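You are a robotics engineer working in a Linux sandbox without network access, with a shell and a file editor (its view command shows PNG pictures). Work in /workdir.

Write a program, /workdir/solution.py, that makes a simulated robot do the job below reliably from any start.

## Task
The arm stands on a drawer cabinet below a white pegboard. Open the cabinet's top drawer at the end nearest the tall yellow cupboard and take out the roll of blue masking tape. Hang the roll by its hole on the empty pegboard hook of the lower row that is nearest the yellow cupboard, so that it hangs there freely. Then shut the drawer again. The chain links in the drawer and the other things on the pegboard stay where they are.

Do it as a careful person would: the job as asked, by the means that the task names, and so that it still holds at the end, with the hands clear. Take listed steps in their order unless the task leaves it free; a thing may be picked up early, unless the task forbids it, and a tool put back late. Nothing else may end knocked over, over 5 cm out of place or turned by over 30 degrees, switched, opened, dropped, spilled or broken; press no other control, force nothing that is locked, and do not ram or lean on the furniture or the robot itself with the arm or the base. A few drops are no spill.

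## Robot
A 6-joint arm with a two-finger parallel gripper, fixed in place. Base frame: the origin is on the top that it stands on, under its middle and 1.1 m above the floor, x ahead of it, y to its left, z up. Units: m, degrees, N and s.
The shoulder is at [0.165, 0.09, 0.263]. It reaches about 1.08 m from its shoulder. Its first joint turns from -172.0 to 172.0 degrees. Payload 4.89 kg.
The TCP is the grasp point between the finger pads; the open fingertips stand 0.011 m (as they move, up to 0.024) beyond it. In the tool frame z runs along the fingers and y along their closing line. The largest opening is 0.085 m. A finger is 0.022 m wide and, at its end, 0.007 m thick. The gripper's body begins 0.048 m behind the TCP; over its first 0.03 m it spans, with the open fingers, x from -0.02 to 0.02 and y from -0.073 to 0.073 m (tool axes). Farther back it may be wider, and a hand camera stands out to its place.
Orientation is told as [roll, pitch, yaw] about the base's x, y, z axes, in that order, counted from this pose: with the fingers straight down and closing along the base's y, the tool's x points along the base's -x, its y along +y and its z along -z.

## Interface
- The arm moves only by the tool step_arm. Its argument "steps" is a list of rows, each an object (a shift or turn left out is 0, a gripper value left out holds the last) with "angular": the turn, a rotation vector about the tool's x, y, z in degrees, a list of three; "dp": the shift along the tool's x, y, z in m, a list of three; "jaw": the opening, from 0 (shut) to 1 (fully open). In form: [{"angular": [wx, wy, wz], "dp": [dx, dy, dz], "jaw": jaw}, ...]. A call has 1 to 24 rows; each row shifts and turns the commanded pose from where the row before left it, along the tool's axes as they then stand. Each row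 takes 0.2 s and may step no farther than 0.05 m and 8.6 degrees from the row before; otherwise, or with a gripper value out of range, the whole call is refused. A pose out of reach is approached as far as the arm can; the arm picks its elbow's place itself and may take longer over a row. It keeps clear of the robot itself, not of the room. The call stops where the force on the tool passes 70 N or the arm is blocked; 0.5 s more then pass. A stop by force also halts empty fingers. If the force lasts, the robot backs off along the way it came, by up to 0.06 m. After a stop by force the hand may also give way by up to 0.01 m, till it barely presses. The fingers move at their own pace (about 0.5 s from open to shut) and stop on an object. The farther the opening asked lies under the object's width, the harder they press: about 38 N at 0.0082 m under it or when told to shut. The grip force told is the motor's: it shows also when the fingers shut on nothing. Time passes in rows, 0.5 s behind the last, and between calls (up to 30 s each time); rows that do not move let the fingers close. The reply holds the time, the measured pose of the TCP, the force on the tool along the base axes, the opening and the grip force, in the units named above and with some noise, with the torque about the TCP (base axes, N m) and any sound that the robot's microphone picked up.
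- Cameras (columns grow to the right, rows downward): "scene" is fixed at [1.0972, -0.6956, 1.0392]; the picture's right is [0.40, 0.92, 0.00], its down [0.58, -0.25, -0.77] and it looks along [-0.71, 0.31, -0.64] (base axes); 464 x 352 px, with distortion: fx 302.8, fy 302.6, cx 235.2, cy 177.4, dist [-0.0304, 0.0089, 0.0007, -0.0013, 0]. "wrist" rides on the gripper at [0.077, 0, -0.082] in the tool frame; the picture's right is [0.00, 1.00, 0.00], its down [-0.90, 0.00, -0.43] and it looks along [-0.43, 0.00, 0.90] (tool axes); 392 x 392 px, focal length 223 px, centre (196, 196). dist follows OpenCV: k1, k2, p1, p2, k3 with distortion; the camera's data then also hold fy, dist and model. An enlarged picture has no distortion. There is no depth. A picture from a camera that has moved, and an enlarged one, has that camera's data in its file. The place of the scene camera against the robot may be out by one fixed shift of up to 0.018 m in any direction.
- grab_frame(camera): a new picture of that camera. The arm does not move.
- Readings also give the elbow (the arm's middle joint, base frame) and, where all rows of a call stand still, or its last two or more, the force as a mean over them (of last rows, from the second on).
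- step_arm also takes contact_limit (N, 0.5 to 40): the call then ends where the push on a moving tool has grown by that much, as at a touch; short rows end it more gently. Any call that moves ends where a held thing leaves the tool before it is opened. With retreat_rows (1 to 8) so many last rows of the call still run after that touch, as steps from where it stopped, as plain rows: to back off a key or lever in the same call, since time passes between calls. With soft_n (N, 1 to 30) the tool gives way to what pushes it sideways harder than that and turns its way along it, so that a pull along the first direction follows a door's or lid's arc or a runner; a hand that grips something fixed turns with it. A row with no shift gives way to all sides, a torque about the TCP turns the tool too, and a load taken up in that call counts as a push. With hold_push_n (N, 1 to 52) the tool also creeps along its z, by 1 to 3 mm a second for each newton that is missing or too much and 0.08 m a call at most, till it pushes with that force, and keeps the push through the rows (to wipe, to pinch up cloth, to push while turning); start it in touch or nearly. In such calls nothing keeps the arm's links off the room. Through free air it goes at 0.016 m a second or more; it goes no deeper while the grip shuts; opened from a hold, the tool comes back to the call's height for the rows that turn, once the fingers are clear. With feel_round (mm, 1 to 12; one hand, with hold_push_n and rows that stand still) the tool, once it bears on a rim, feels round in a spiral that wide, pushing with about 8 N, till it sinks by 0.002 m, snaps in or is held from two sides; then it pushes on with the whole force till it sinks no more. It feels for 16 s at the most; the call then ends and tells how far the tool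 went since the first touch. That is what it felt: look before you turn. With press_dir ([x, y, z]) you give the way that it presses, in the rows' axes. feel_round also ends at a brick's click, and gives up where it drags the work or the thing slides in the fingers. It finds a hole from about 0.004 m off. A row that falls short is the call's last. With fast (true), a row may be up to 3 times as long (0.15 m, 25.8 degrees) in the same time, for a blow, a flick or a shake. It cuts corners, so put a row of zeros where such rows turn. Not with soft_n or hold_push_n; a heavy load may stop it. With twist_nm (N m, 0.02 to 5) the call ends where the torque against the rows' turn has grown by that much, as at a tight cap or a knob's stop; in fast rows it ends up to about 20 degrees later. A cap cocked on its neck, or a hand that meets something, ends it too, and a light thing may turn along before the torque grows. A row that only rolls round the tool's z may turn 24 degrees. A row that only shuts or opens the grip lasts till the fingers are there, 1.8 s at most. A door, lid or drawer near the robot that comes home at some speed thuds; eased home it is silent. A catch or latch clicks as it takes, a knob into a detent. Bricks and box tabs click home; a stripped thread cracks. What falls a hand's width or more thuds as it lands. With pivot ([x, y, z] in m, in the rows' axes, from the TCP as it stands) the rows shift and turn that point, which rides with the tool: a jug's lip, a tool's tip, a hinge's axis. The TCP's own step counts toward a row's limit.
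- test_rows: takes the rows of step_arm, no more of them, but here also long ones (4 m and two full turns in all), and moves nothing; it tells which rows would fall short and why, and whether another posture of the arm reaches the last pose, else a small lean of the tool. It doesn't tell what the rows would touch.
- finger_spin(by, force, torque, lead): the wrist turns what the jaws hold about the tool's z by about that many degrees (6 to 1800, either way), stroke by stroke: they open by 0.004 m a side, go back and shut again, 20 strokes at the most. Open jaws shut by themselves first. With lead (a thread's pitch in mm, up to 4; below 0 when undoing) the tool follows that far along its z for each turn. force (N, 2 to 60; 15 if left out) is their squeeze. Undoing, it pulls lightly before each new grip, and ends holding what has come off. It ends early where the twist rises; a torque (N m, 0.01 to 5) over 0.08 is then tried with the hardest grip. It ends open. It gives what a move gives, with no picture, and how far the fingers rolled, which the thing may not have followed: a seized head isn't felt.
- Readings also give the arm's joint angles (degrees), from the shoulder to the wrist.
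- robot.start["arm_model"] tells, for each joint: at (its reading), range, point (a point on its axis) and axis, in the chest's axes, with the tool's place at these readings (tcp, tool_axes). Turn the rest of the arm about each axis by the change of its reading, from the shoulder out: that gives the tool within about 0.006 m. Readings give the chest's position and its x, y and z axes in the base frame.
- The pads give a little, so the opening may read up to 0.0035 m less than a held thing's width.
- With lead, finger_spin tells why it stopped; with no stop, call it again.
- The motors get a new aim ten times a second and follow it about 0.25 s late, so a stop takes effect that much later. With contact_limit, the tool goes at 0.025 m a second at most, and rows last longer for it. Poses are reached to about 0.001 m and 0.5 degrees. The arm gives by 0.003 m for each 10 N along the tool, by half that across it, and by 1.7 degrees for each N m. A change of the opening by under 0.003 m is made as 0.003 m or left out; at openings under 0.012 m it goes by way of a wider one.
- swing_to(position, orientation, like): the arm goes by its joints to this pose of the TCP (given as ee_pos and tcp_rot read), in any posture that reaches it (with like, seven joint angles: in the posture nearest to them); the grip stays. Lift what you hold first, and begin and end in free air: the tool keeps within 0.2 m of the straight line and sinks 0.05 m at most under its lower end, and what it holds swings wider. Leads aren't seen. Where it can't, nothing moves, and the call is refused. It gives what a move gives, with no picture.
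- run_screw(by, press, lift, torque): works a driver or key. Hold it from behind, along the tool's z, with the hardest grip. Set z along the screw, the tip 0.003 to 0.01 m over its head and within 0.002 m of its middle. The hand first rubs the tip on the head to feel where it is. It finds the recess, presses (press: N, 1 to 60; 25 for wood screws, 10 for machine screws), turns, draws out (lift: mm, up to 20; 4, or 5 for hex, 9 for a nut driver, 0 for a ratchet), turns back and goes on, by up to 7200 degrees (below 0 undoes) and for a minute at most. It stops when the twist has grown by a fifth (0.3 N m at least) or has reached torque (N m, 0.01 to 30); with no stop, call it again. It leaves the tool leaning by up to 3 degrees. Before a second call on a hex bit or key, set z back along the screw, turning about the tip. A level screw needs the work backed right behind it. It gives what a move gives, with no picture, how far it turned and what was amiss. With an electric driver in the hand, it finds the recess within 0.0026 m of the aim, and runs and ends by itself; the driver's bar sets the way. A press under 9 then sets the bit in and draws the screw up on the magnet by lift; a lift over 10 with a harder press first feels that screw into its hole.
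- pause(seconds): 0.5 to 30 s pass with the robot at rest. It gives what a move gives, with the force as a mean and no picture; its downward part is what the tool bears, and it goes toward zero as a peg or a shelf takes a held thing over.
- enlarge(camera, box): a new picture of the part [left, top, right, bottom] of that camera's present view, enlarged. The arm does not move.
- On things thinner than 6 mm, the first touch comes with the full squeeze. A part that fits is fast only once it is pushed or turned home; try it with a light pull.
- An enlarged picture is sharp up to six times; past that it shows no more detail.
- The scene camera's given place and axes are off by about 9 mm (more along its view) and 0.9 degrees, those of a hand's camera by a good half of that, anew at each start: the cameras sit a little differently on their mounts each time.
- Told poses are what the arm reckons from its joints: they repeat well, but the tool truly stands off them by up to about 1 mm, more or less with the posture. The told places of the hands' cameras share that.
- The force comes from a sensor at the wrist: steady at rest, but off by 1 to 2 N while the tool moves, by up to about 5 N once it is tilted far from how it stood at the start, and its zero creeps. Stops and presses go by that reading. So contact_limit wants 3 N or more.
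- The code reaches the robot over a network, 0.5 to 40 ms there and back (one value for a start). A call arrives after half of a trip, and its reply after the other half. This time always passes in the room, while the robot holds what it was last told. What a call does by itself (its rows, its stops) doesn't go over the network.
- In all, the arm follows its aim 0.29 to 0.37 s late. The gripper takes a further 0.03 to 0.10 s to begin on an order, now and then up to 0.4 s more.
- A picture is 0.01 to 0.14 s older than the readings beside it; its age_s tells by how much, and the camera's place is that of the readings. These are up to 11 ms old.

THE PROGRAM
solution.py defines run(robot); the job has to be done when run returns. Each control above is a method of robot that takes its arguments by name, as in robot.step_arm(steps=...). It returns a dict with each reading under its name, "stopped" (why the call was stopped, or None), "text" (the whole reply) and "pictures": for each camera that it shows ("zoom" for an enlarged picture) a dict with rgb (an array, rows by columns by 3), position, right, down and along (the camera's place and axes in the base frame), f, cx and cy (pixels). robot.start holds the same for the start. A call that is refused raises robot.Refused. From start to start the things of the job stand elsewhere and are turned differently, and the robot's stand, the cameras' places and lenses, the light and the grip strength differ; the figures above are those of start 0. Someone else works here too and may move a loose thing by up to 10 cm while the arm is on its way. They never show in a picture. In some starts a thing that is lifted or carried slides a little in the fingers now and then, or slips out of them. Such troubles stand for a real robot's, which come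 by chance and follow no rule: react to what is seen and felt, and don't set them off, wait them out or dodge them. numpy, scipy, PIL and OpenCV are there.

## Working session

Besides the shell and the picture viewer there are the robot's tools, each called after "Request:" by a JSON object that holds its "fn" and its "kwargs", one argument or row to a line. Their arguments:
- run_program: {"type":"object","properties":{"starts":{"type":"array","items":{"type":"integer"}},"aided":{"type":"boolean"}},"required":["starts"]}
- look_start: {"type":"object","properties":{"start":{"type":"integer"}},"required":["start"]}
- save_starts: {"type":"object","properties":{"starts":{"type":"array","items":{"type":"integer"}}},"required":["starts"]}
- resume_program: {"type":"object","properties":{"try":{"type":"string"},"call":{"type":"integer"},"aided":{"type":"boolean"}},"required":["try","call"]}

Start 0 reads:
time_s: 0.0
ee_pos: [0.3598, -0.1448, 0.7344]
tcp_rot: [0.0, 0.0, 0.1]
contact_force: [0.0, 0.0, 0.0]
torque: [0.0, 0.0, 0.0]
grip_width: 0.0853
grasp_force: 0.1
joint angles: [-49.5, -7.6, 0.0, 49.4, 41.8, 90.0, -49.6]
elbow: [0.0289, 0.0471, 0.684]
chest position: [0.0, 0.0002, 0.2628]
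chest axes: [[1.0, 0.0002, 0.0], [-0.0002, 1.0, 0.0], [0.0, 0.0, 1.0]]
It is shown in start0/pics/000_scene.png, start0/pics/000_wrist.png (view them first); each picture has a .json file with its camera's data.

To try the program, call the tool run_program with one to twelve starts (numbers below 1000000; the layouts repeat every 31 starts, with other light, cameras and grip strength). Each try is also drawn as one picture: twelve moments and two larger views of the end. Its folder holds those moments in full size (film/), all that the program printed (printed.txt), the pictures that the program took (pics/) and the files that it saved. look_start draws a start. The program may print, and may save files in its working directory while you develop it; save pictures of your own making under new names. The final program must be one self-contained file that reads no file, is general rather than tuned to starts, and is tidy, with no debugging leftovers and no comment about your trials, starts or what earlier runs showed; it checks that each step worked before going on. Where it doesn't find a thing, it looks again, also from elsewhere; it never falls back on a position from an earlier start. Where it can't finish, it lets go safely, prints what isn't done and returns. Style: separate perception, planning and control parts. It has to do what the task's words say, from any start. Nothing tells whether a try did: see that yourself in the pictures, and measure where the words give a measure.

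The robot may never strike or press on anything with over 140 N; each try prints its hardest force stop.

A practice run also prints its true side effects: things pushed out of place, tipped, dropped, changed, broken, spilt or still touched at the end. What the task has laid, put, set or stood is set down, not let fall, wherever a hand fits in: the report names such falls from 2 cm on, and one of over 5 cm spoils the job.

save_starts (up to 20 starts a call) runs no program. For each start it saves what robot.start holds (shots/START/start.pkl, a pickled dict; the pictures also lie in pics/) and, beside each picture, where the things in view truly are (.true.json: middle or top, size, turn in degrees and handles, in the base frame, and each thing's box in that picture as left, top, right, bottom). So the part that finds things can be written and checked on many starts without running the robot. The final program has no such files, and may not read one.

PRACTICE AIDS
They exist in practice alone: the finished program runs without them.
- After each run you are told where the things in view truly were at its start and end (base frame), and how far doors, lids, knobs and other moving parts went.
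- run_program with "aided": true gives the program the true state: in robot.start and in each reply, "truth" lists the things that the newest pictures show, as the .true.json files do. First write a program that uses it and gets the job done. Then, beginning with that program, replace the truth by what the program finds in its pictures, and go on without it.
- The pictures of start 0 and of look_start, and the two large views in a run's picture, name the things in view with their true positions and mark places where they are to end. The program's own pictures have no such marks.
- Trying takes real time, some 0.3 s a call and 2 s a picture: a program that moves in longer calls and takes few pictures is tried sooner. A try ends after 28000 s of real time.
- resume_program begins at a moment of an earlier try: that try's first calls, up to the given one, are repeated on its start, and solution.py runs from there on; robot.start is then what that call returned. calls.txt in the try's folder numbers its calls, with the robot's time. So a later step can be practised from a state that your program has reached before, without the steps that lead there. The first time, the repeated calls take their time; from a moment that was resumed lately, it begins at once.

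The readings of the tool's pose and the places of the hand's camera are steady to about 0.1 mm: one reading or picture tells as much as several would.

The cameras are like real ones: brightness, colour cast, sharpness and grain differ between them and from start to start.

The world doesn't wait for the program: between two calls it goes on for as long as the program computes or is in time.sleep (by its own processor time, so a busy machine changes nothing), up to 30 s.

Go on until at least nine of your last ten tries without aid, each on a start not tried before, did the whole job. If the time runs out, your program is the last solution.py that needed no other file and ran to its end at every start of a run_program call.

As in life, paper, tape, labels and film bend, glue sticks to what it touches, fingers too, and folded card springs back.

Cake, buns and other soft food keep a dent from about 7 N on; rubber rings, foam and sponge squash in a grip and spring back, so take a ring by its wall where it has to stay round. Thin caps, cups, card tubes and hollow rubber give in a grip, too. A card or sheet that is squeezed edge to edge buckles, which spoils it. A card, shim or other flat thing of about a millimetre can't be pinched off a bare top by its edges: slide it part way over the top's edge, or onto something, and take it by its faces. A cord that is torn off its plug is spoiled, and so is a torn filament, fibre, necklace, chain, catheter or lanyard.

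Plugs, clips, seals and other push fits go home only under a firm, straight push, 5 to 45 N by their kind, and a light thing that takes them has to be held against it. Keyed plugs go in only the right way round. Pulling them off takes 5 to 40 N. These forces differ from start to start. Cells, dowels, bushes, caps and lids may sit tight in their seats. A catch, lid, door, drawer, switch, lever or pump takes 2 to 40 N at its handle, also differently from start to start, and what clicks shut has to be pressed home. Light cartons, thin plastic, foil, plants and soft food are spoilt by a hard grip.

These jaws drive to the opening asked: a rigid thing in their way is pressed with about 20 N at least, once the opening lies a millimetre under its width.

```bash
cd /workdir; ls -laR . | head -50; cat start0/pics/*.json; nproc; free -g; python3 -V
```

```text
.:
total 16
drwxr-xr-x  4 agent agent 4096 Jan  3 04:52 .
drwxr-xr-x 22 root  root  4096 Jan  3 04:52 ..
drwxr-xr-x  2 agent agent 4096 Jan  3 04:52 pics
drwxr-xr-x  3 agent agent 4096 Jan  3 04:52 start0

./pics:
total 8
drwxr-xr-x 2 agent agent 4096 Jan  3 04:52 .
drwxr-xr-x 4 agent agent 4096 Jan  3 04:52 ..

./start0:
total 12
drwxr-xr-x 3 agent agent 4096 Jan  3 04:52 .
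drwxr-xr-x 4 agent agent 4096 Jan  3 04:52 ..
drwxr-xr-x 2 agent agent 4096 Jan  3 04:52 pics

./start0/pics:
total 492
drwxr-xr-x 2 agent agent   4096 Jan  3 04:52 .
drwxr-xr-x 3 agent agent   4096 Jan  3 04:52 ..
-rw-r--r-- 1 agent agent    276 Jan  1  1970 000_scene.json
-rw-r--r-- 1 agent agent 257139 Jan  1  1970 000_scene.png
-rw-r--r-- 1 agent agent    197 Jan  1  1970 000_wrist.json
-rw-r--r-- 1 agent agent 225944 Jan  1  1970 000_wrist.png
{"position": [1.0972, -0.6956, 1.0392], "right": [0.3988, 0.917, 0.0], "down": [0.5842, -0.2541, -0.7708], "along": [-0.7069, 0.3074, -0.6371], "f": 302.8, "cx": 235.2, "cy": 177.4, "fy": 302.6, "dist": [-0.0304, 0.0089, 0.0007, -0.0013, 0], "model": "radial", "age_s": 0.022}{"position": [0.2829, -0.1451, 0.8173], "right": [0.0006, 1.0, -0.0006], "down": [0.9027, -0.0003, 0.4303], "along": [0.4303, -0.0008, -0.9027], "f": 222.9, "cx": 196.0, "cy": 196.0, "age_s": 0.02}2
               total        used        free      shared  buff/cache   available
Mem:               3           0           3           0           0           3
Swap:              0           0           0
Python 3.13.15
```

View /workdir/start0/pics/000_scene.png

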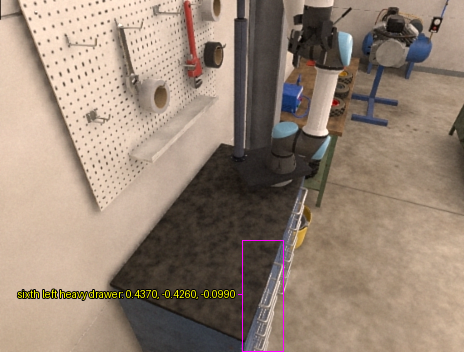

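View /workdir/start0/pics/000_wrist.png

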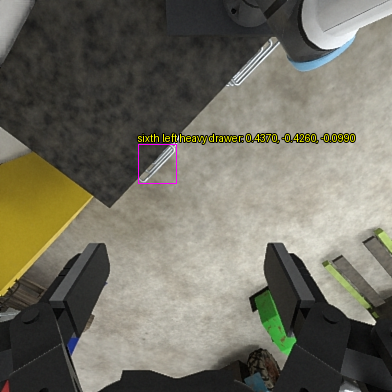

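Request:
{"fn": "save_starts", "kwargs": {
  "starts": [0,1,2,3,4,5,6,7,8,9,10,11,12,13,14,15,16,17,18,19]
}}

```text
shots/0: start.pkl, pics/000_scene.true.json, pics/000_wrist.true.json
shots/1: start.pkl, pics/000_scene.true.json, pics/000_wrist.true.json
shots/2: start.pkl, pics/000_scene.true.json, pics/000_wrist.true.json
shots/3: start.pkl, pics/000_scene.true.json, pics/000_wrist.true.json
shots/4: start.pkl, pics/000_scene.true.json, pics/000_wrist.true.json
shots/5: start.pkl, pics/000_scene.true.json, pics/000_wrist.true.json
shots/6: start.pkl, pics/000_scene.true.json, pics/000_wrist.true.json
shots/7: start.pkl, pics/000_scene.true.json, pics/000_wrist.true.json
shots/8: start.pkl, pics/000_scene.true.json, pics/000_wrist.true.json
shots/9: start.pkl, pics/000_scene.true.json, pics/000_wrist.true.json
shots/10: start.pkl, pics/000_scene.true.json, pics/000_wrist.true.json
shots/11: start.pkl, pics/000_scene.true.json, pics/000_wrist.true.json
shots/12: start.pkl, pics/000_scene.true.json, pics/000_wrist.true.json
shots/13: start.pkl, pics/000_scene.true.json, pics/000_wrist.true.json
shots/14: start.pkl, pics/000_scene.true.json, pics/000_wrist.true.json
shots/15: start.pkl, pics/000_scene.true.json, pics/000_wrist.true.json
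shots/16: start.pkl, pics/000_scene.true.json, pics/000_wrist.true.json
shots/17: start.pkl, pics/000_scene.true.json, pics/000_wrist.true.json
shots/18: start.pkl, pics/000_scene.true.json, pics/000_wrist.true.json
shots/19: start.pkl, pics/000_scene.true.json, pics/000_wrist.true.json
```

Request:
{"fn": "look_start", "kwargs": {
  "start": 1
}}

```text
time_s: 0.0
ee_pos: [0.3032, -0.2417, 0.6917]
tcp_rot: [0.0, 0.0, 0.0]
contact_force: [0.0, 0.0, 0.0]
torque: [0.0, 0.0, 0.0]
grip_width: 0.0851
grasp_force: 0.0
joint angles: [-67.8, -11.2, 0.0, 60.9, 49.6, 90.0, -67.8]
elbow: [0.0349, 0.0791, 0.6801]
chest position: [-0.0001, 0.0001, 0.2629]
chest axes: [[1.0, 0.0002, 0.0], [-0.0002, 1.0, 0.0], [0.0, 0.0, 1.0]]
pictures: runs/002_start1/pics/000_scene.png, runs/002_start1/pics/000_wrist.png
```

Request:
{"fn": "save_starts", "kwargs": {
  "starts": [20,21,22,23,24,25,26,27,28,29,30,31,32,33,34,35,36,37,38,39]
}}

```text
shots/20: start.pkl, pics/000_scene.true.json, pics/000_wrist.true.json
shots/21: start.pkl, pics/000_scene.true.json, pics/000_wrist.true.json
shots/22: start.pkl, pics/000_scene.true.json, pics/000_wrist.true.json
shots/23: start.pkl, pics/000_scene.true.json, pics/000_wrist.true.json
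shots/24: start.pkl, pics/000_scene.true.json, pics/000_wrist.true.json
shots/25: start.pkl, pics/000_scene.true.json, pics/000_wrist.true.json
shots/26: start.pkl, pics/000_scene.true.json, pics/000_wrist.true.json
shots/27: start.pkl, pics/000_scene.true.json, pics/000_wrist.true.json
shots/28: start.pkl, pics/000_scene.true.json, pics/000_wrist.true.json
shots/29: start.pkl, pics/000_scene.true.json, pics/000_wrist.true.json
shots/30: start.pkl, pics/000_scene.true.json, pics/000_wrist.true.json
shots/31: start.pkl, pics/000_scene.true.json, pics/000_wrist.true.json
shots/32: start.pkl, pics/000_scene.true.json, pics/000_wrist.true.json
shots/33: start.pkl, pics/000_scene.true.json, pics/000_wrist.true.json
shots/34: start.pkl, pics/000_scene.true.json, pics/000_wrist.true.json
shots/35: start.pkl, pics/000_scene.true.json, pics/000_wrist.true.json
shots/36: start.pkl, pics/000_scene.true.json, pics/000_wrist.true.json
shots/37: start.pkl, pics/000_scene.true.json, pics/000_wrist.true.json
shots/38: start.pkl, pics/000_scene.true.json, pics/000_wrist.true.json
shots/39: start.pkl, pics/000_scene.true.json, pics/000_wrist.true.json
```

```bash
cd /workdir; ls -R shots/0 runs; for i in 0 1 2; do cat shots/$i/pics/*.true.json; echo; done; python3 -c "
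import pickle
d=pickle.load(open('shots/0/start.pkl','rb'))
for k,v in d.items():
    if k=='pictures':
        for c,p in v.items(): print(c,{a:(b if a!='rgb' else b.shape) for a,b in p.items()})
    else: print(k,v)
"; pip list 2>/dev/null
```

```text
runs:
002_start1

runs/002_start1:
pics

runs/002_start1/pics:
000_scene.json
000_scene.png
000_wrist.json
000_wrist.png

shots/0:
pics
start.pkl

shots/0/pics:
000_scene.json
000_scene.png
000_scene.true.json
000_wrist.json
000_wrist.png
000_wrist.true.json
{"time_s": 0.0, "things": [{"name": "sixth left heavy drawer", "centre": [0.437, -0.426, -0.099], "handles": [[0.569, -0.294, -0.06]], "moves": "slides", "axis": [0.71, 0.71, 0.0], "now": 0.0, "shut_open": [0.0, 0.35], "box": [242, 240, 283, 351]}, {"name": "bottom left tool board hook", "top": [0.266, -0.75, 0.622], "size": [0.006, 0.025], "yaw": 135.0}]}{"time_s": 0.0, "things": [{"name": "sixth left heavy drawer", "centre": [0.437, -0.426, -0.099], "handles": [[0.569, -0.294, -0.06]], "moves": "slides", "axis": [0.71, 0.71, 0.0], "now": 0.0, "shut_open": [0.0, 0.35], "box": [138, 144, 176, 183]}, {"name": "bottom left tool board hook", "top": [0.266, -0.75, 0.622], "size": [0.006, 0.025], "yaw": 135.0}]}
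{"time_s": 0.0, "things": [{"name": "sixth left heavy drawer", "centre": [0.437, -0.497, -0.099], "handles": [[0.569, -0.365, -0.06]], "moves": "slides", "axis": [0.71, 0.71, 0.0], "now": 0.0, "shut_open": [0.0, 0.35], "box": [173, 236, 266, 251]}, {"name": "bottom left tool board hook", "top": [0.266, -0.821, 0.622], "size": [0.006, 0.025], "yaw": 135.0}]}{"time_s": 0.0, "things": [{"name": "sixth left heavy drawer", "centre": [0.437, -0.497, -0.099], "handles": [[0.569, -0.365, -0.06]], "moves": "slides", "axis": [0.71, 0.71, 0.0], "now": 0.0, "shut_open": [0.0, 0.35], "box": [144, 160, 182, 198]}, {"name": "bottom left tool board hook", "top": [0.266, -0.821, 0.622], "size": [0.006, 0.025], "yaw": 135.0}]}
{"time_s": 0.0, "things": [{"name": "sixth left heavy drawer", "centre": [0.472, -0.461, -0.099], "handles": [[0.604, -0.329, -0.06]], "moves": "slides", "axis": [0.71, 0.71, 0.0], "now": 0.0, "shut_open": [0.0, 0.35], "box": [173, 239, 266, 251]}, {"name": "bottom left tool board hook", "top": [0.301, -0.785, 0.622], "size": [0.006, 0.025], "yaw": 135.0}, {"name": "duct tape", "centre": [0.122, -0.605, 0.585], "size": [0.115, 0.115, 0.048], "yaw": -56.0, "tilt": 93, "foot_top_z": [0.514, 0.657], "box": [238, 74, 261, 101]}, {"name": "adjustable spanner", "centre": [0.161, -0.672, 0.727], "size": [0.208, 0.056, 0.015], "yaw": 50.0, "tilt": 93, "foot_top_z": [0.622, 0.832], "handles": [[0.162, -0.673, 0.764]], "box": [228, 31, 240, 79]}, {"name": "pipe wrench", "centre": [-0.1, -0.396, 0.665], "size": [0.338, 0.079, 0.03], "yaw": 64.0, "tilt": 92, "foot_top_z": [0.495, 0.835], "handles": [[-0.102, -0.397, 0.725]], "box": [300, 30, 325, 105]}, {"name": "duct tape", "centre": [-0.219, -0.264, 0.788], "size": [0.115, 0.115, 0.048], "yaw": -56.0, "tilt": 93, "foot_top_z":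 [0.717, 0.86], "box": [354, 36, 368, 53]}, {"name": "duct tape", "centre": [-0.219, -0.264, 0.586], "size": [0.115, 0.115, 0.048], "yaw": -56.0, "tilt": 93, "foot_top_z": [0.515, 0.658], "box": [331, 76, 351, 101]}]}{"time_s": 0.0, "things": [{"name": "sixth left heavy drawer", "centre": [0.472, -0.461, -0.099], "handles": [[0.604, -0.329, -0.06]], "moves": "slides", "axis": [0.71, 0.71, 0.0], "now": 0.0, "shut_open": [0.0, 0.35], "box": [209, 213, 243, 241]}, {"name": "bottom left tool board hook", "top": [0.301, -0.785, 0.622], "size": [0.006, 0.025], "yaw": 135.0}, {"name": "duct tape", "centre": [0.122, -0.605, 0.585], "size": [0.115, 0.115, 0.048], "yaw": -56.0, "tilt": 93, "foot_top_z": [0.514, 0.657], "box": [0, 92, 88, 231]}, {"name": "adjustable spanner", "centre": [0.161, -0.672, 0.727], "size": [0.208, 0.056, 0.015], "yaw": 50.0, "tilt": 93, "foot_top_z": [0.622, 0.832], "handles": [[0.162, -0.673, 0.764]]}, {"name": "pipe wrench", "centre": [-0.1, -0.396, 0.665], "size": [0.338, 0.079, 0.03], "yaw": 64.0, "tilt": 92, "foot_top_z": [0.495, 0.835], "handles": [[-0.102, -0.397, 0.725]]}, {"name": "duct tape", "centre": [-0.219, -0.264, 0.788], "size": [0.115, 0.115, 0.048], "yaw": -56.0, "tilt": 93, "foot_top_z": [0.717, 0.86]}, {"name": "duct tape", "centre": [-0.219, -0.264, 0.586], "size": [0.115, 0.115, 0.048], "yaw": -56.0, "tilt": 93, "foot_top_z": [0.515, 0.658]}]}
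stopped None
text time_s: 0.0
ee_pos: [0.3598, -0.1448, 0.7344]
tcp_rot: [0.0, 0.0, 0.1]
contact_force: [0.0, 0.0, 0.0]
torque: [0.0, 0.0, 0.0]
grip_width: 0.0853
grasp_force: 0.1
joint angles: [-49.5, -7.6, 0.0, 49.4, 41.8, 90.0, -49.6]
elbow: [0.0289, 0.0471, 0.684]
chest position: [0.0, 0.0002, 0.2628]
chest axes: [[1.0, 0.0002, 0.0], [-0.0002, 1.0, 0.0], [0.0, 0.0, 1.0]]
time_s 0.0
ee_pos [0.3598, -0.1448, 0.7344]
tcp_rot [0.0, 0.0, 0.1]
contact_force [0.0, 0.0, 0.0]
torque [0.0, 0.0, 0.0]
grip_width 0.0853
grasp_force 0.1
joint angles [-49.5, -7.6, 0.0, 49.4, 41.8, 90.0, -49.6]
elbow [0.0289, 0.0471, 0.684]
chest position [0.0, 0.0002, 0.2628]
chest axes [[1.0, 0.0002, 0.0], [-0.0002, 1.0, 0.0], [0.0, 0.0, 1.0]]
scene {'position': array([ 1.0972, -0.6956,  1.0392]), 'right': array([0.3988, 0.917 , 0.    ]), 'down': array([ 0.5842, -0.2541, -0.7708]), 'along': array([-0.7069,  0.3074, -0.6371]), 'f': 302.8, 'cx': 235.2, 'cy': 177.4, 'fy': 302.6, 'dist': array([-0.0304,  0.0089,  0.0007, -0.0013,  0.    ]), 'model': 'radial', 'age_s': 0.022, 'rgb': (352, 464, 3)}
wrist {'position': array([ 0.2829, -0.1451,  0.8173]), 'right': array([ 6.e-04,  1.e+00, -6.e-04]), 'down': array([ 9.027e-01, -3.000e-04,  4.303e-01]), 'along': array([ 4.303e-01, -8.000e-04, -9.027e-01]), 'f': 222.9, 'cx': 196.0, 'cy': 196.0, 'age_s': 0.02, 'rgb': (392, 392, 3)}
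arm_model {'at': [-49.52, -7.63, 0.0, 49.4, 41.78, 89.98, -49.56], 'range': [[-170.0, 170.0], [-95.0, 112.0], [0.0, 0.0], [2.0, 164.0], [-66.0, 273.0], [-170.0, 170.0], [-175.0, 175.0]], 'point': [[0.06, 0.0, 0.0], [0.165, 0.0896, 0.0], [0.165, 0.0896, 0.0], [0.0287, 0.0475, 0.4213], [0.1982, -0.1511, 0.7137], [0.2948, -0.0687, 0.7137], [0.3598, -0.1447, 0.6137]], 'axis': [[0.0, 0.0, 1.0], [0.7606, 0.6492, 0.0], [0.0, 0.0, 0.0], [0.7606, 0.6492, 0.0], [-0.7606, -0.6492, 0.0], [-0.6492, 0.7606, -0.0004], [0.0006, 0.0, -1.0]], 'slides': [False, False, False, False, False, False, False], 'tcp': [0.3598, -0.1447, 0.4716], 'tool_axes': [[-1.0, -0.0008, -0.0006], [-0.0008, 1.0, 0.0], [0.0006, 0.0, -1.0]]}
```

```bash
cd /workdir; mkdir -p tmp; cat > tmp/sum.py <<'E'
import pickle,json,numpy as np
from PIL import Image, ImageDraw
for i in range(40):
    d=pickle.load(open(f'shots/{i}/start.pkl','rb'))
    t=json.load(open(f'shots/{i}/pics/000_scene.true.json'))['things']
    s=d['pictures']['scene']
    print(i,d['ee_pos'],d['tcp_rot'],d['chest position'],'cam',s['position'],s['along'],s['f'],s['rgb'].shape, d['pictures']['wrist']['rgb'].shape,d['pictures']['wrist']['f'])
    print('    ',[(x['name'],x.get('handles',x.get('top',x.get('centre'))),x.get('axis',x.get('yaw')),x.get('shut_open',x.get('size'))) for x in t[:2]], [x['name'] for x in t[2:]])
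for cam in ['scene','wrist']:
  for k in range(4):
    W,H=(480,360) if cam=='scene' else (400,400)
    im=Image.new('RGB',(W*4,H*3))
    for j in range(12):
        i=k*12+j
        if i>=40: break
        a=Image.fromarray(pickle.load(open(f'shots/{i}/start.pkl','rb'))['pictures'][cam]['rgb']); a.thumbnail((W,H))
        ImageDraw.Draw(a).text((5,5),str(i),fill='red',font_size=20)
        im.paste(a,((j%4)*W,(j//4)*H))
    im.save(f'tmp/m_{cam}{k}.png')
E
python3 tmp/sum.py
```

```text
0 [0.3598, -0.1448, 0.7344] [0.0, 0.0, 0.1] [0.0, 0.0002, 0.2628] cam [ 1.0972 -0.6956  1.0392] [-0.7069  0.3074 -0.6371] 302.8 (352, 464, 3) (392, 392, 3) 222.9
     [('sixth left heavy drawer', [[0.569, -0.294, -0.06]], [0.71, 0.71, 0.0], [0.0, 0.35]), ('bottom left tool board hook', [0.266, -0.75, 0.622], 135.0, [0.006, 0.025])] []
1 [0.3032, -0.2417, 0.6917] [0.0, 0.0, 0.0] [-0.0001, 0.0001, 0.2629] cam [0.8106 0.1107 1.1706] [-0.4165 -0.4932 -0.7637] 235.4 (352, 464, 3) (392, 392, 3) 222.9
     [('sixth left heavy drawer', [[0.569, -0.365, -0.06]], [0.71, 0.71, 0.0], [0.0, 0.35]), ('bottom left tool board hook', [0.266, -0.821, 0.622], 135.0, [0.006, 0.025])] []
2 [0.1383, -0.4537, 0.6911] [0.1, 0.0, 0.1] [0.0, 0.0001, 0.263] cam [0.9771 0.1739 1.06  ] [-0.5031 -0.5251 -0.6865] 230.9 (352, 464, 3) (392, 392, 3) 222.9
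     [('sixth left heavy drawer', [[0.604, -0.329, -0.06]], [0.71, 0.71, 0.0], [0.0, 0.35]), ('bottom left tool board hook', [0.301, -0.785, 0.622], 135.0, [0.006, 0.025])] ['duct tape', 'adjustable spanner', 'pipe wrench', 'duct tape', 'duct tape']
3 [0.3843, -0.0527, 0.6913] [0.0, 0.0, 0.0] [-0.0001, -0.0001, 0.2629] cam [ 1.1862 -0.3481  1.0379] [-0.7443 -0.0033 -0.6679] 260.6 (352, 464, 3) (392, 392, 3) 222.9
     [('sixth left heavy drawer', [[0.569, -0.294, -0.06]], [0.71, 0.71, 0.0], [0.0, 0.35]), ('bottom left tool board hook', [0.266, -0.75, 0.622], 135.0, [0.006, 0.025])] []
4 [0.388, -0.0103, 0.6914] [0.0, 0.0, 0.0] [0.0002, -0.0001, 0.2629] cam [ 1.1849 -0.5668  1.0043] [-0.763   0.134  -0.6324] 272.4 (352, 464, 3) (392, 392, 3) 222.9
     [('sixth left heavy drawer', [[0.569, -0.365, -0.06]], [0.71, 0.71, 0.0], [0.0, 0.35]), ('bottom left tool board hook', [0.266, -0.821, 0.622], 135.0, [0.006, 0.025])] []
5 [0.374, -0.1037, 0.6915] [0.0, 0.0, 0.0] [-0.0001, -0.0, 0.2631] cam [ 0.6713 -1.0351  1.0816] [-0.298   0.7014 -0.6474] 411.4 (352, 464, 3) (392, 392, 3) 222.9
     [('sixth left heavy drawer', [[0.604, -0.33, -0.06]], [0.71, 0.71, 0.0], [0.0, 0.35]), ('bottom left tool board hook', [0.301, -0.785, 0.622], 135.0, [0.006, 0.025])] []
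6 [0.3808, -0.0753, 0.6916] [0.0, 0.0, 0.0] [0.0001, -0.0, 0.263] cam [ 1.1186 -0.335   1.1093] [-0.6866 -0.0256 -0.7265] 261.4 (352, 464, 3) (392, 392, 3) 222.9
     [('sixth left heavy drawer', [[0.569, -0.294, -0.06]], [0.71, 0.71, 0.0], [0.0, 0.35]), ('bottom left tool board hook', [0.266, -0.75, 0.622], 135.0, [0.006, 0.025])] []
7 [0.3154, -0.2264, 0.7141] [0.0, 0.0, 0.0] [0.0002, -0.0001, 0.2631] cam [ 1.0338 -1.0517  0.8526] [-0.6564  0.6143 -0.4379] 308.1 (352, 464, 3) (392, 392, 3) 222.9
     [('sixth left heavy drawer', [[0.569, -0.365, -0.06]], [0.71, 0.71, 0.0], [0.0, 0.35]), ('bottom left tool board hook', [0.266, -0.821, 0.622], 135.0, [0.006, 0.025])] []
8 [0.3141, -0.228, 0.7297] [0.0, 0.0, 0.0] [0.0, 0.0001, 0.263] cam [ 0.6508 -0.9142  1.1917] [-0.2893  0.59   -0.7538] 414.6 (352, 464, 3) (392, 392, 3) 222.9
     [('sixth left heavy drawer', [[0.604, -0.329, -0.06]], [0.71, 0.71, 0.0], [0.0, 0.35]), ('bottom left tool board hook', [0.301, -0.785, 0.622], 135.0, [0.006, 0.025])] ['duct tape']
9 [0.4768, 0.071, 0.5328] [0.1, -0.1, 0.0] [0.0001, -0.0, 0.263] cam [1.1    0.2122 0.9252] [-0.6731 -0.4518 -0.5855] 231.6 (352, 464, 3) (392, 392, 3) 222.9
     [('sixth left heavy drawer', [[0.569, -0.294, -0.06]], [0.71, 0.71, 0.0], [0.0, 0.35]), ('bottom left tool board hook', [0.266, -0.75, 0.622], 135.0, [0.006, 0.025])] []
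10 [0.2281, -0.3138, 0.7515] [0.0, 0.1, 0.0] [0.0002, -0.0, 0.263] cam [1.1694 0.0532 0.9194] [-0.7112 -0.3976 -0.5797] 233.1 (352, 464, 3) (392, 392, 3) 222.9
     [('sixth left heavy drawer', [[0.569, -0.365, -0.06]], [0.71, 0.71, 0.0], [0.0, 0.35]), ('bottom left tool board hook', [0.266, -0.821, 0.622], 135.0, [0.006, 0.025])] ['duct tape', 'pipe wrench', 'adjustable spanner']
11 [0.3407, -0.3298, 0.6918] [0.0, 0.0, 0.0] [0.0001, 0.0001, 0.263] cam [ 1.1728 -0.1326  1.0595] [-0.6871 -0.2213 -0.692 ] 241.5 (352, 464, 3) (392, 392, 3) 222.9
     [('sixth left heavy drawer', [[0.604, -0.33, -0.06]], [0.71, 0.71, 0.0], [0.0, 0.35]), ('bottom left tool board hook', [0.301, -0.785, 0.622], 135.0, [0.006, 0.025])] ['duct tape', 'adjustable spanner', 'pipe wrench']
12 [0.3639, -0.1355, 0.7257] [0.0, 0.0, 0.0] [-0.0002, 0.0, 0.2631] cam [0.8577 0.2513 1.0836] [-0.4521 -0.5529 -0.7   ] 231.4 (352, 464, 3) (392, 392, 3) 222.9
     [('sixth left heavy drawer', [[0.569, -0.294, -0.06]], [0.71, 0.71, 0.0], [0.0, 0.35]), ('bottom left tool board hook', [0.266, -0.75, 0.622], 135.0, [0.006, 0.025])] []
13 [0.3836, -0.0579, 0.7212] [0.1, 0.0, 0.1] [-0.0001, 0.0001, 0.2631] cam [1.2082 0.0433 0.8788] [-0.7563 -0.3589 -0.5471] 234.7 (352, 464, 3) (392, 392, 3) 222.9
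     [('sixth left heavy drawer', [[0.569, -0.365, -0.06]], [0.71, 0.71, 0.0], [0.0, 0.35]), ('bottom left tool board hook', [0.266, -0.821, 0.622], 135.0, [0.006, 0.025])] []
14 [0.3341, -0.1971, 0.7182] [0.0, -0.1, 0.0] [-0.0, 0.0001, 0.2631] cam [ 0.7601 -0.9378  1.1411] [-0.4     0.5793 -0.7102] 387.2 (352, 464, 3) (392, 392, 3) 222.9
     [('sixth left heavy drawer', [[0.604, -0.329, -0.06]], [0.71, 0.71, 0.0], [0.0, 0.35]), ('bottom left tool board hook', [0.301, -0.785, 0.622], 135.0, [0.006, 0.025])] []
15 [0.407, -0.1557, 0.6917] [0.0, 0.0, 0.0] [-0.0, -0.0002, 0.2628] cam [1.092  0.1019 1.0081] [-0.6438 -0.4002 -0.6522] 231.1 (352, 464, 3) (392, 392, 3) 222.9
     [('sixth left heavy drawer', [[0.569, -0.294, -0.06]], [0.71, 0.71, 0.0], [0.0, 0.35]), ('bottom left tool board hook', [0.266, -0.75, 0.622], 135.0, [0.006, 0.025])] []
16 [0.3747, -0.1011, 0.6922] [-0.1, 0.0, 0.0] [0.0, -0.0001, 0.263] cam [ 1.0033 -0.076   1.1548] [-0.5748 -0.2935 -0.7639] 242.7 (352, 464, 3) (392, 392, 3) 222.9
     [('sixth left heavy drawer', [[0.569, -0.365, -0.06]], [0.71, 0.71, 0.0], [0.0, 0.35]), ('bottom left tool board hook', [0.266, -0.821, 0.622], 135.0, [0.006, 0.025])] []
17 [0.3225, -0.2157, 0.691] [0.1, 0.0, 0.0] [-0.0001, 0.0, 0.263] cam [ 0.9747 -0.8754  1.0718] [-0.5888  0.4722 -0.656 ] 351.0 (352, 464, 3) (392, 392, 3) 222.9
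     [('sixth left heavy drawer', [[0.604, -0.329, -0.06]], [0.71, 0.71, 0.0], [0.0, 0.35]), ('bottom left tool board hook', [0.301, -0.785, 0.622], 135.0, [0.006, 0.025])] []
18 [0.3876, 0.0168, 0.7207] [0.0, 0.0, 0.0] [-0.0001, -0.0, 0.263] cam [ 0.6766 -0.9435  1.1142] [-0.3584  0.6523 -0.6679] 378.9 (352, 464, 3) (392, 392, 3) 222.9
     [('sixth left heavy drawer', [[0.569, -0.294, -0.06]], [0.71, 0.71, 0.0], [0.0, 0.35]), ('bottom left tool board hook', [0.266, -0.75, 0.622], 135.0, [0.006, 0.025])] []
19 [0.0779, -0.5548, 0.6919] [0.0, 0.0, 0.0] [-0.0, -0.0, 0.263] cam [ 1.002  -0.0164  1.1226] [-0.5623 -0.3732 -0.738 ] 235.7 (352, 464, 3) (392, 392, 3) 222.9
     [('sixth left heavy drawer', [[0.569, -0.365, -0.06]], [0.71, 0.71, 0.0], [0.0, 0.35]), ('bottom left tool board hook', [0.266, -0.821, 0.622], 135.0, [0.006, 0.025])] ['duct tape', 'adjustable spanner', 'pipe wrench', 'duct tape', 'duct tape']
20 [0.3398, -0.1864, 0.6919] [-0.1, 0.1, 0.1] [-0.0, -0.0, 0.263] cam [ 0.7796 -1.1307  0.9381] [-0.3919  0.7574 -0.5222] 374.6 (352, 464, 3) (392, 392, 3) 222.9
     [('sixth left heavy drawer', [[0.604, -0.329, -0.06]], [0.71, 0.71, 0.0], [0.0, 0.35]), ('bottom left tool board hook', [0.301, -0.785, 0.622], 135.0, [0.006, 0.025])] []
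21 [0.3863, 0.031, 0.6919] [0.0, 0.0, 0.0] [0.0001, -0.0, 0.263] cam [ 0.6619 -0.955   1.1075] [-0.3386  0.6627 -0.668 ] 391.8 (352, 464, 3) (392, 392, 3) 222.9
     [('sixth left heavy drawer', [[0.569, -0.294, -0.06]], [0.71, 0.71, 0.0], [0.0, 0.35]), ('bottom left tool board hook', [0.266, -0.75, 0.622], 135.0, [0.006, 0.025])] []
22 [0.2336, -0.31, 0.692] [-0.1, 0.0, 0.0] [-0.0001, 0.0001, 0.2631] cam [ 0.7762 -1.2095  0.8621] [-0.4184  0.7994 -0.4311] 336.1 (352, 464, 3) (392, 392, 3) 222.9
     [('sixth left heavy drawer', [[0.569, -0.365, -0.06]], [0.71, 0.71, 0.0], [0.0, 0.35]), ('bottom left tool board hook', [0.266, -0.821, 0.622], 135.0, [0.006, 0.025])] ['duct tape', 'pipe wrench', 'adjustable spanner']
23 [0.3872, 0.0235, 0.6918] [0.1, -0.1, 0.1] [0.0001, -0.0001, 0.263] cam [ 1.1711 -0.7113  0.9614] [-0.7535  0.2994 -0.5853] 287.3 (352, 464, 3) (392, 392, 3) 222.9
     [('sixth left heavy drawer', [[0.604, -0.329, -0.06]], [0.71, 0.71, 0.0], [0.0, 0.35]), ('bottom left tool board hook', [0.301, -0.785, 0.622], 135.0, [0.006, 0.025])] []
24 [0.3379, -0.1903, 0.7267] [0.1, 0.0, -0.1] [-0.0001, 0.0001, 0.263] cam [0.5734 0.5252 0.8972] [-0.0926 -0.8435 -0.5291] 252.7 (352, 464, 3) (392, 392, 3) 222.9
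     [('sixth left heavy drawer', [[0.569, -0.294, -0.06]], [0.71, 0.71, 0.0], [0.0, 0.35]), ('bottom left tool board hook', [0.266, -0.75, 0.622], 135.0, [0.006, 0.025])] []
25 [0.2094, -0.4266, 0.6916] [0.0, -0.2, 0.0] [0.0001, -0.0001, 0.263] cam [ 1.0561 -0.2169  1.1532] [-0.6136 -0.1885 -0.7668] 251.0 (352, 464, 3) (392, 392, 3) 222.9
     [('sixth left heavy drawer', [[0.569, -0.365, -0.06]], [0.71, 0.71, 0.0], [0.0, 0.35]), ('bottom left tool board hook', [0.266, -0.821, 0.622], 135.0, [0.006, 0.025])] ['duct tape', 'adjustable spanner', 'pipe wrench']
26 [0.1224, -0.4579, 0.6921] [0.0, 0.0, 0.0] [0.0002, 0.0001, 0.2629] cam [ 0.846  -0.8841  1.1488] [-0.4751  0.4936 -0.7284] 375.5 (352, 464, 3) (392, 392, 3) 222.9
     [('sixth left heavy drawer', [[0.604, -0.329, -0.06]], [0.71, 0.71, 0.0], [0.0, 0.35]), ('bottom left tool board hook', [0.301, -0.785, 0.622], 135.0, [0.006, 0.025])] ['duct tape', 'adjustable spanner', 'pipe wrench', 'duct tape']
27 [0.3869, -0.0285, 0.7276] [0.0, -0.1, 0.0] [-0.0001, 0.0001, 0.2629] cam [ 1.0441 -0.3505  1.1752] [-0.6224 -0.0537 -0.7809] 263.8 (352, 464, 3) (392, 392, 3) 222.9
     [('sixth left heavy drawer', [[0.569, -0.365, -0.06]], [0.71, 0.71, 0.0], [0.0, 0.35]), ('bottom left tool board hook', [0.266, -0.821, 0.622], 135.0, [0.006, 0.025])] []
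28 [0.4399, 0.0142, 0.6922] [0.0, -0.2, 0.1] [0.0001, 0.0001, 0.2628] cam [ 1.1382 -0.7665  0.9767] [-0.7254  0.3546 -0.59  ] 298.7 (352, 464, 3) (392, 392, 3) 222.9
     [('sixth left heavy drawer', [[0.604, -0.329, -0.06]], [0.71, 0.71, 0.0], [0.0, 0.35]), ('bottom left tool board hook', [0.301, -0.785, 0.622], 135.0, [0.006, 0.025])] []
29 [0.3056, -0.2389, 0.7162] [0.0, 0.0, 0.0] [0.0, -0.0002, 0.263] cam [ 0.9338 -0.8269  1.1323] [-0.5584  0.4238 -0.7132] 363.3 (352, 464, 3) (392, 392, 3) 222.9
     [('sixth left heavy drawer', [[0.604, -0.329, -0.06]], [0.71, 0.71, 0.0], [0.0, 0.35]), ('bottom left tool board hook', [0.301, -0.785, 0.622], 135.0, [0.006, 0.025])] ['duct tape', 'pipe wrench']
30 [0.3848, 0.0481, 0.6917] [-0.1, 0.0, -0.1] [0.0001, -0.0, 0.2629] cam [1.1229 0.1273 0.9979] [-0.6748 -0.3713 -0.6378] 234.7 (352, 464, 3) (392, 392, 3) 222.9
     [('sixth left heavy drawer', [[0.604, -0.33, -0.06]], [0.71, 0.71, 0.0], [0.0, 0.35]), ('bottom left tool board hook', [0.301, -0.785, 0.622], 135.0, [0.006, 0.025])] []
31 [0.2864, -0.2619, 0.7146] [0.0, 0.0, 0.0] [0.0001, -0.0001, 0.263] cam [0.8809 0.1367 1.1472] [-0.453  -0.4744 -0.7548] 233.0 (352, 464, 3) (392, 392, 3) 222.9
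     [('sixth left heavy drawer', [[0.569, -0.294, -0.06]], [0.71, 0.71, 0.0], [0.0, 0.35]), ('bottom left tool board hook', [0.266, -0.75, 0.622], 135.0, [0.006, 0.025])] ['duct tape', 'adjustable spanner', 'pipe wrench']
32 [0.3878, 0.0093, 0.6915] [0.0, -0.1, 0.0] [-0.0001, -0.0002, 0.263] cam [ 1.1038 -0.7033  1.0335] [-0.7187  0.2523 -0.648 ] 290.1 (352, 464, 3) (392, 392, 3) 222.9
     [('sixth left heavy drawer', [[0.569, -0.365, -0.06]], [0.71, 0.71, 0.0], [0.0, 0.35]), ('bottom left tool board hook', [0.266, -0.821, 0.622], 135.0, [0.006, 0.025])] []
33 [0.1257, -0.4576, 0.6911] [0.1, -0.1, 0.0] [-0.0, 0.0, 0.2629] cam [ 1.1327 -0.4404  1.1286] [-0.6759  0.0321 -0.7363] 269.9 (352, 464, 3) (392, 392, 3) 222.9
     [('sixth left heavy drawer', [[0.604, -0.329, -0.06]], [0.71, 0.71, 0.0], [0.0, 0.35]), ('bottom left tool board hook', [0.301, -0.785, 0.622], 135.0, [0.006, 0.025])] ['duct tape', 'adjustable spanner', 'pipe wrench', 'duct tape', 'duct tape']
34 [0.371, -0.1145, 0.7374] [0.0, 0.0, 0.0] [0.0, 0.0001, 0.2632] cam [ 0.8282 -0.7818  1.1778] [-0.5021  0.4214 -0.7552] 369.7 (352, 464, 3) (392, 392, 3) 222.9
     [('sixth left heavy drawer', [[0.569, -0.294, -0.06]], [0.71, 0.71, 0.0], [0.0, 0.35]), ('bottom left tool board hook', [0.266, -0.75, 0.622], 135.0, [0.006, 0.025])] []
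35 [0.2219, -0.4194, 0.6915] [0.0, 0.0, 0.1] [0.0001, 0.0001, 0.2631] cam [ 1.1279 -0.5502  1.0973] [-0.7038  0.1077 -0.7021] 280.6 (352, 464, 3) (392, 392, 3) 222.9
     [('sixth left heavy drawer', [[0.569, -0.365, -0.06]], [0.71, 0.71, 0.0], [0.0, 0.35]), ('bottom left tool board hook', [0.266, -0.821, 0.622], 135.0, [0.006, 0.025])] ['duct tape', 'adjustable spanner', 'pipe wrench']
36 [0.2227, -0.4328, 0.6923] [-0.1, 0.0, 0.0] [0.0001, -0.0001, 0.2629] cam [ 1.372  -0.3505  0.8349] [-0.8716 -0.0009 -0.4902] 251.2 (352, 464, 3) (392, 392, 3) 222.9
     [('sixth left heavy drawer', [[0.604, -0.329, -0.06]], [0.71, 0.71, 0.0], [0.0, 0.35]), ('bottom left tool board hook', [0.301, -0.785, 0.622], 135.0, [0.006, 0.025])] ['duct tape', 'adjustable spanner', 'pipe wrench']
37 [0.386, 0.04, 0.6916] [0.0, 0.0, 0.0] [0.0, 0.0, 0.2631] cam [ 1.2461 -0.3084  0.953 ] [-0.8011 -0.0235 -0.5981] 250.3 (352, 464, 3) (392, 392, 3) 222.9
     [('sixth left heavy drawer', [[0.569, -0.294, -0.06]], [0.71, 0.71, 0.0], [0.0, 0.35]), ('bottom left tool board hook', [0.266, -0.75, 0.622], 135.0, [0.006, 0.025])] []
38 [0.4703, 0.0348, 0.5324] [0.0, -0.1, 0.1] [-0.0001, -0.0002, 0.263] cam [ 1.1339 -0.5715  1.0656] [-0.7205  0.1398 -0.6792] 277.8 (352, 464, 3) (392, 392, 3) 222.9
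     [('sixth left heavy drawer', [[0.569, -0.365, -0.06]], [0.71, 0.71, 0.0], [0.0, 0.35]), ('bottom left tool board hook', [0.266, -0.821, 0.622], 135.0, [0.006, 0.025])] []
39 [0.3851, -0.0489, 0.6917] [0.0, 0.0, 0.0] [0.0, -0.0, 0.263] cam [ 0.736  -1.0961  0.9827] [-0.3588  0.7414 -0.5671] 384.8 (352, 464, 3) (392, 392, 3) 222.9
     [('sixth left heavy drawer', [[0.604, -0.329, -0.06]], [0.71, 0.71, 0.0], [0.0, 0.35]), ('bottom left tool board hook', [0.301, -0.785, 0.622], 135.0, [0.006, 0.025])] []
```

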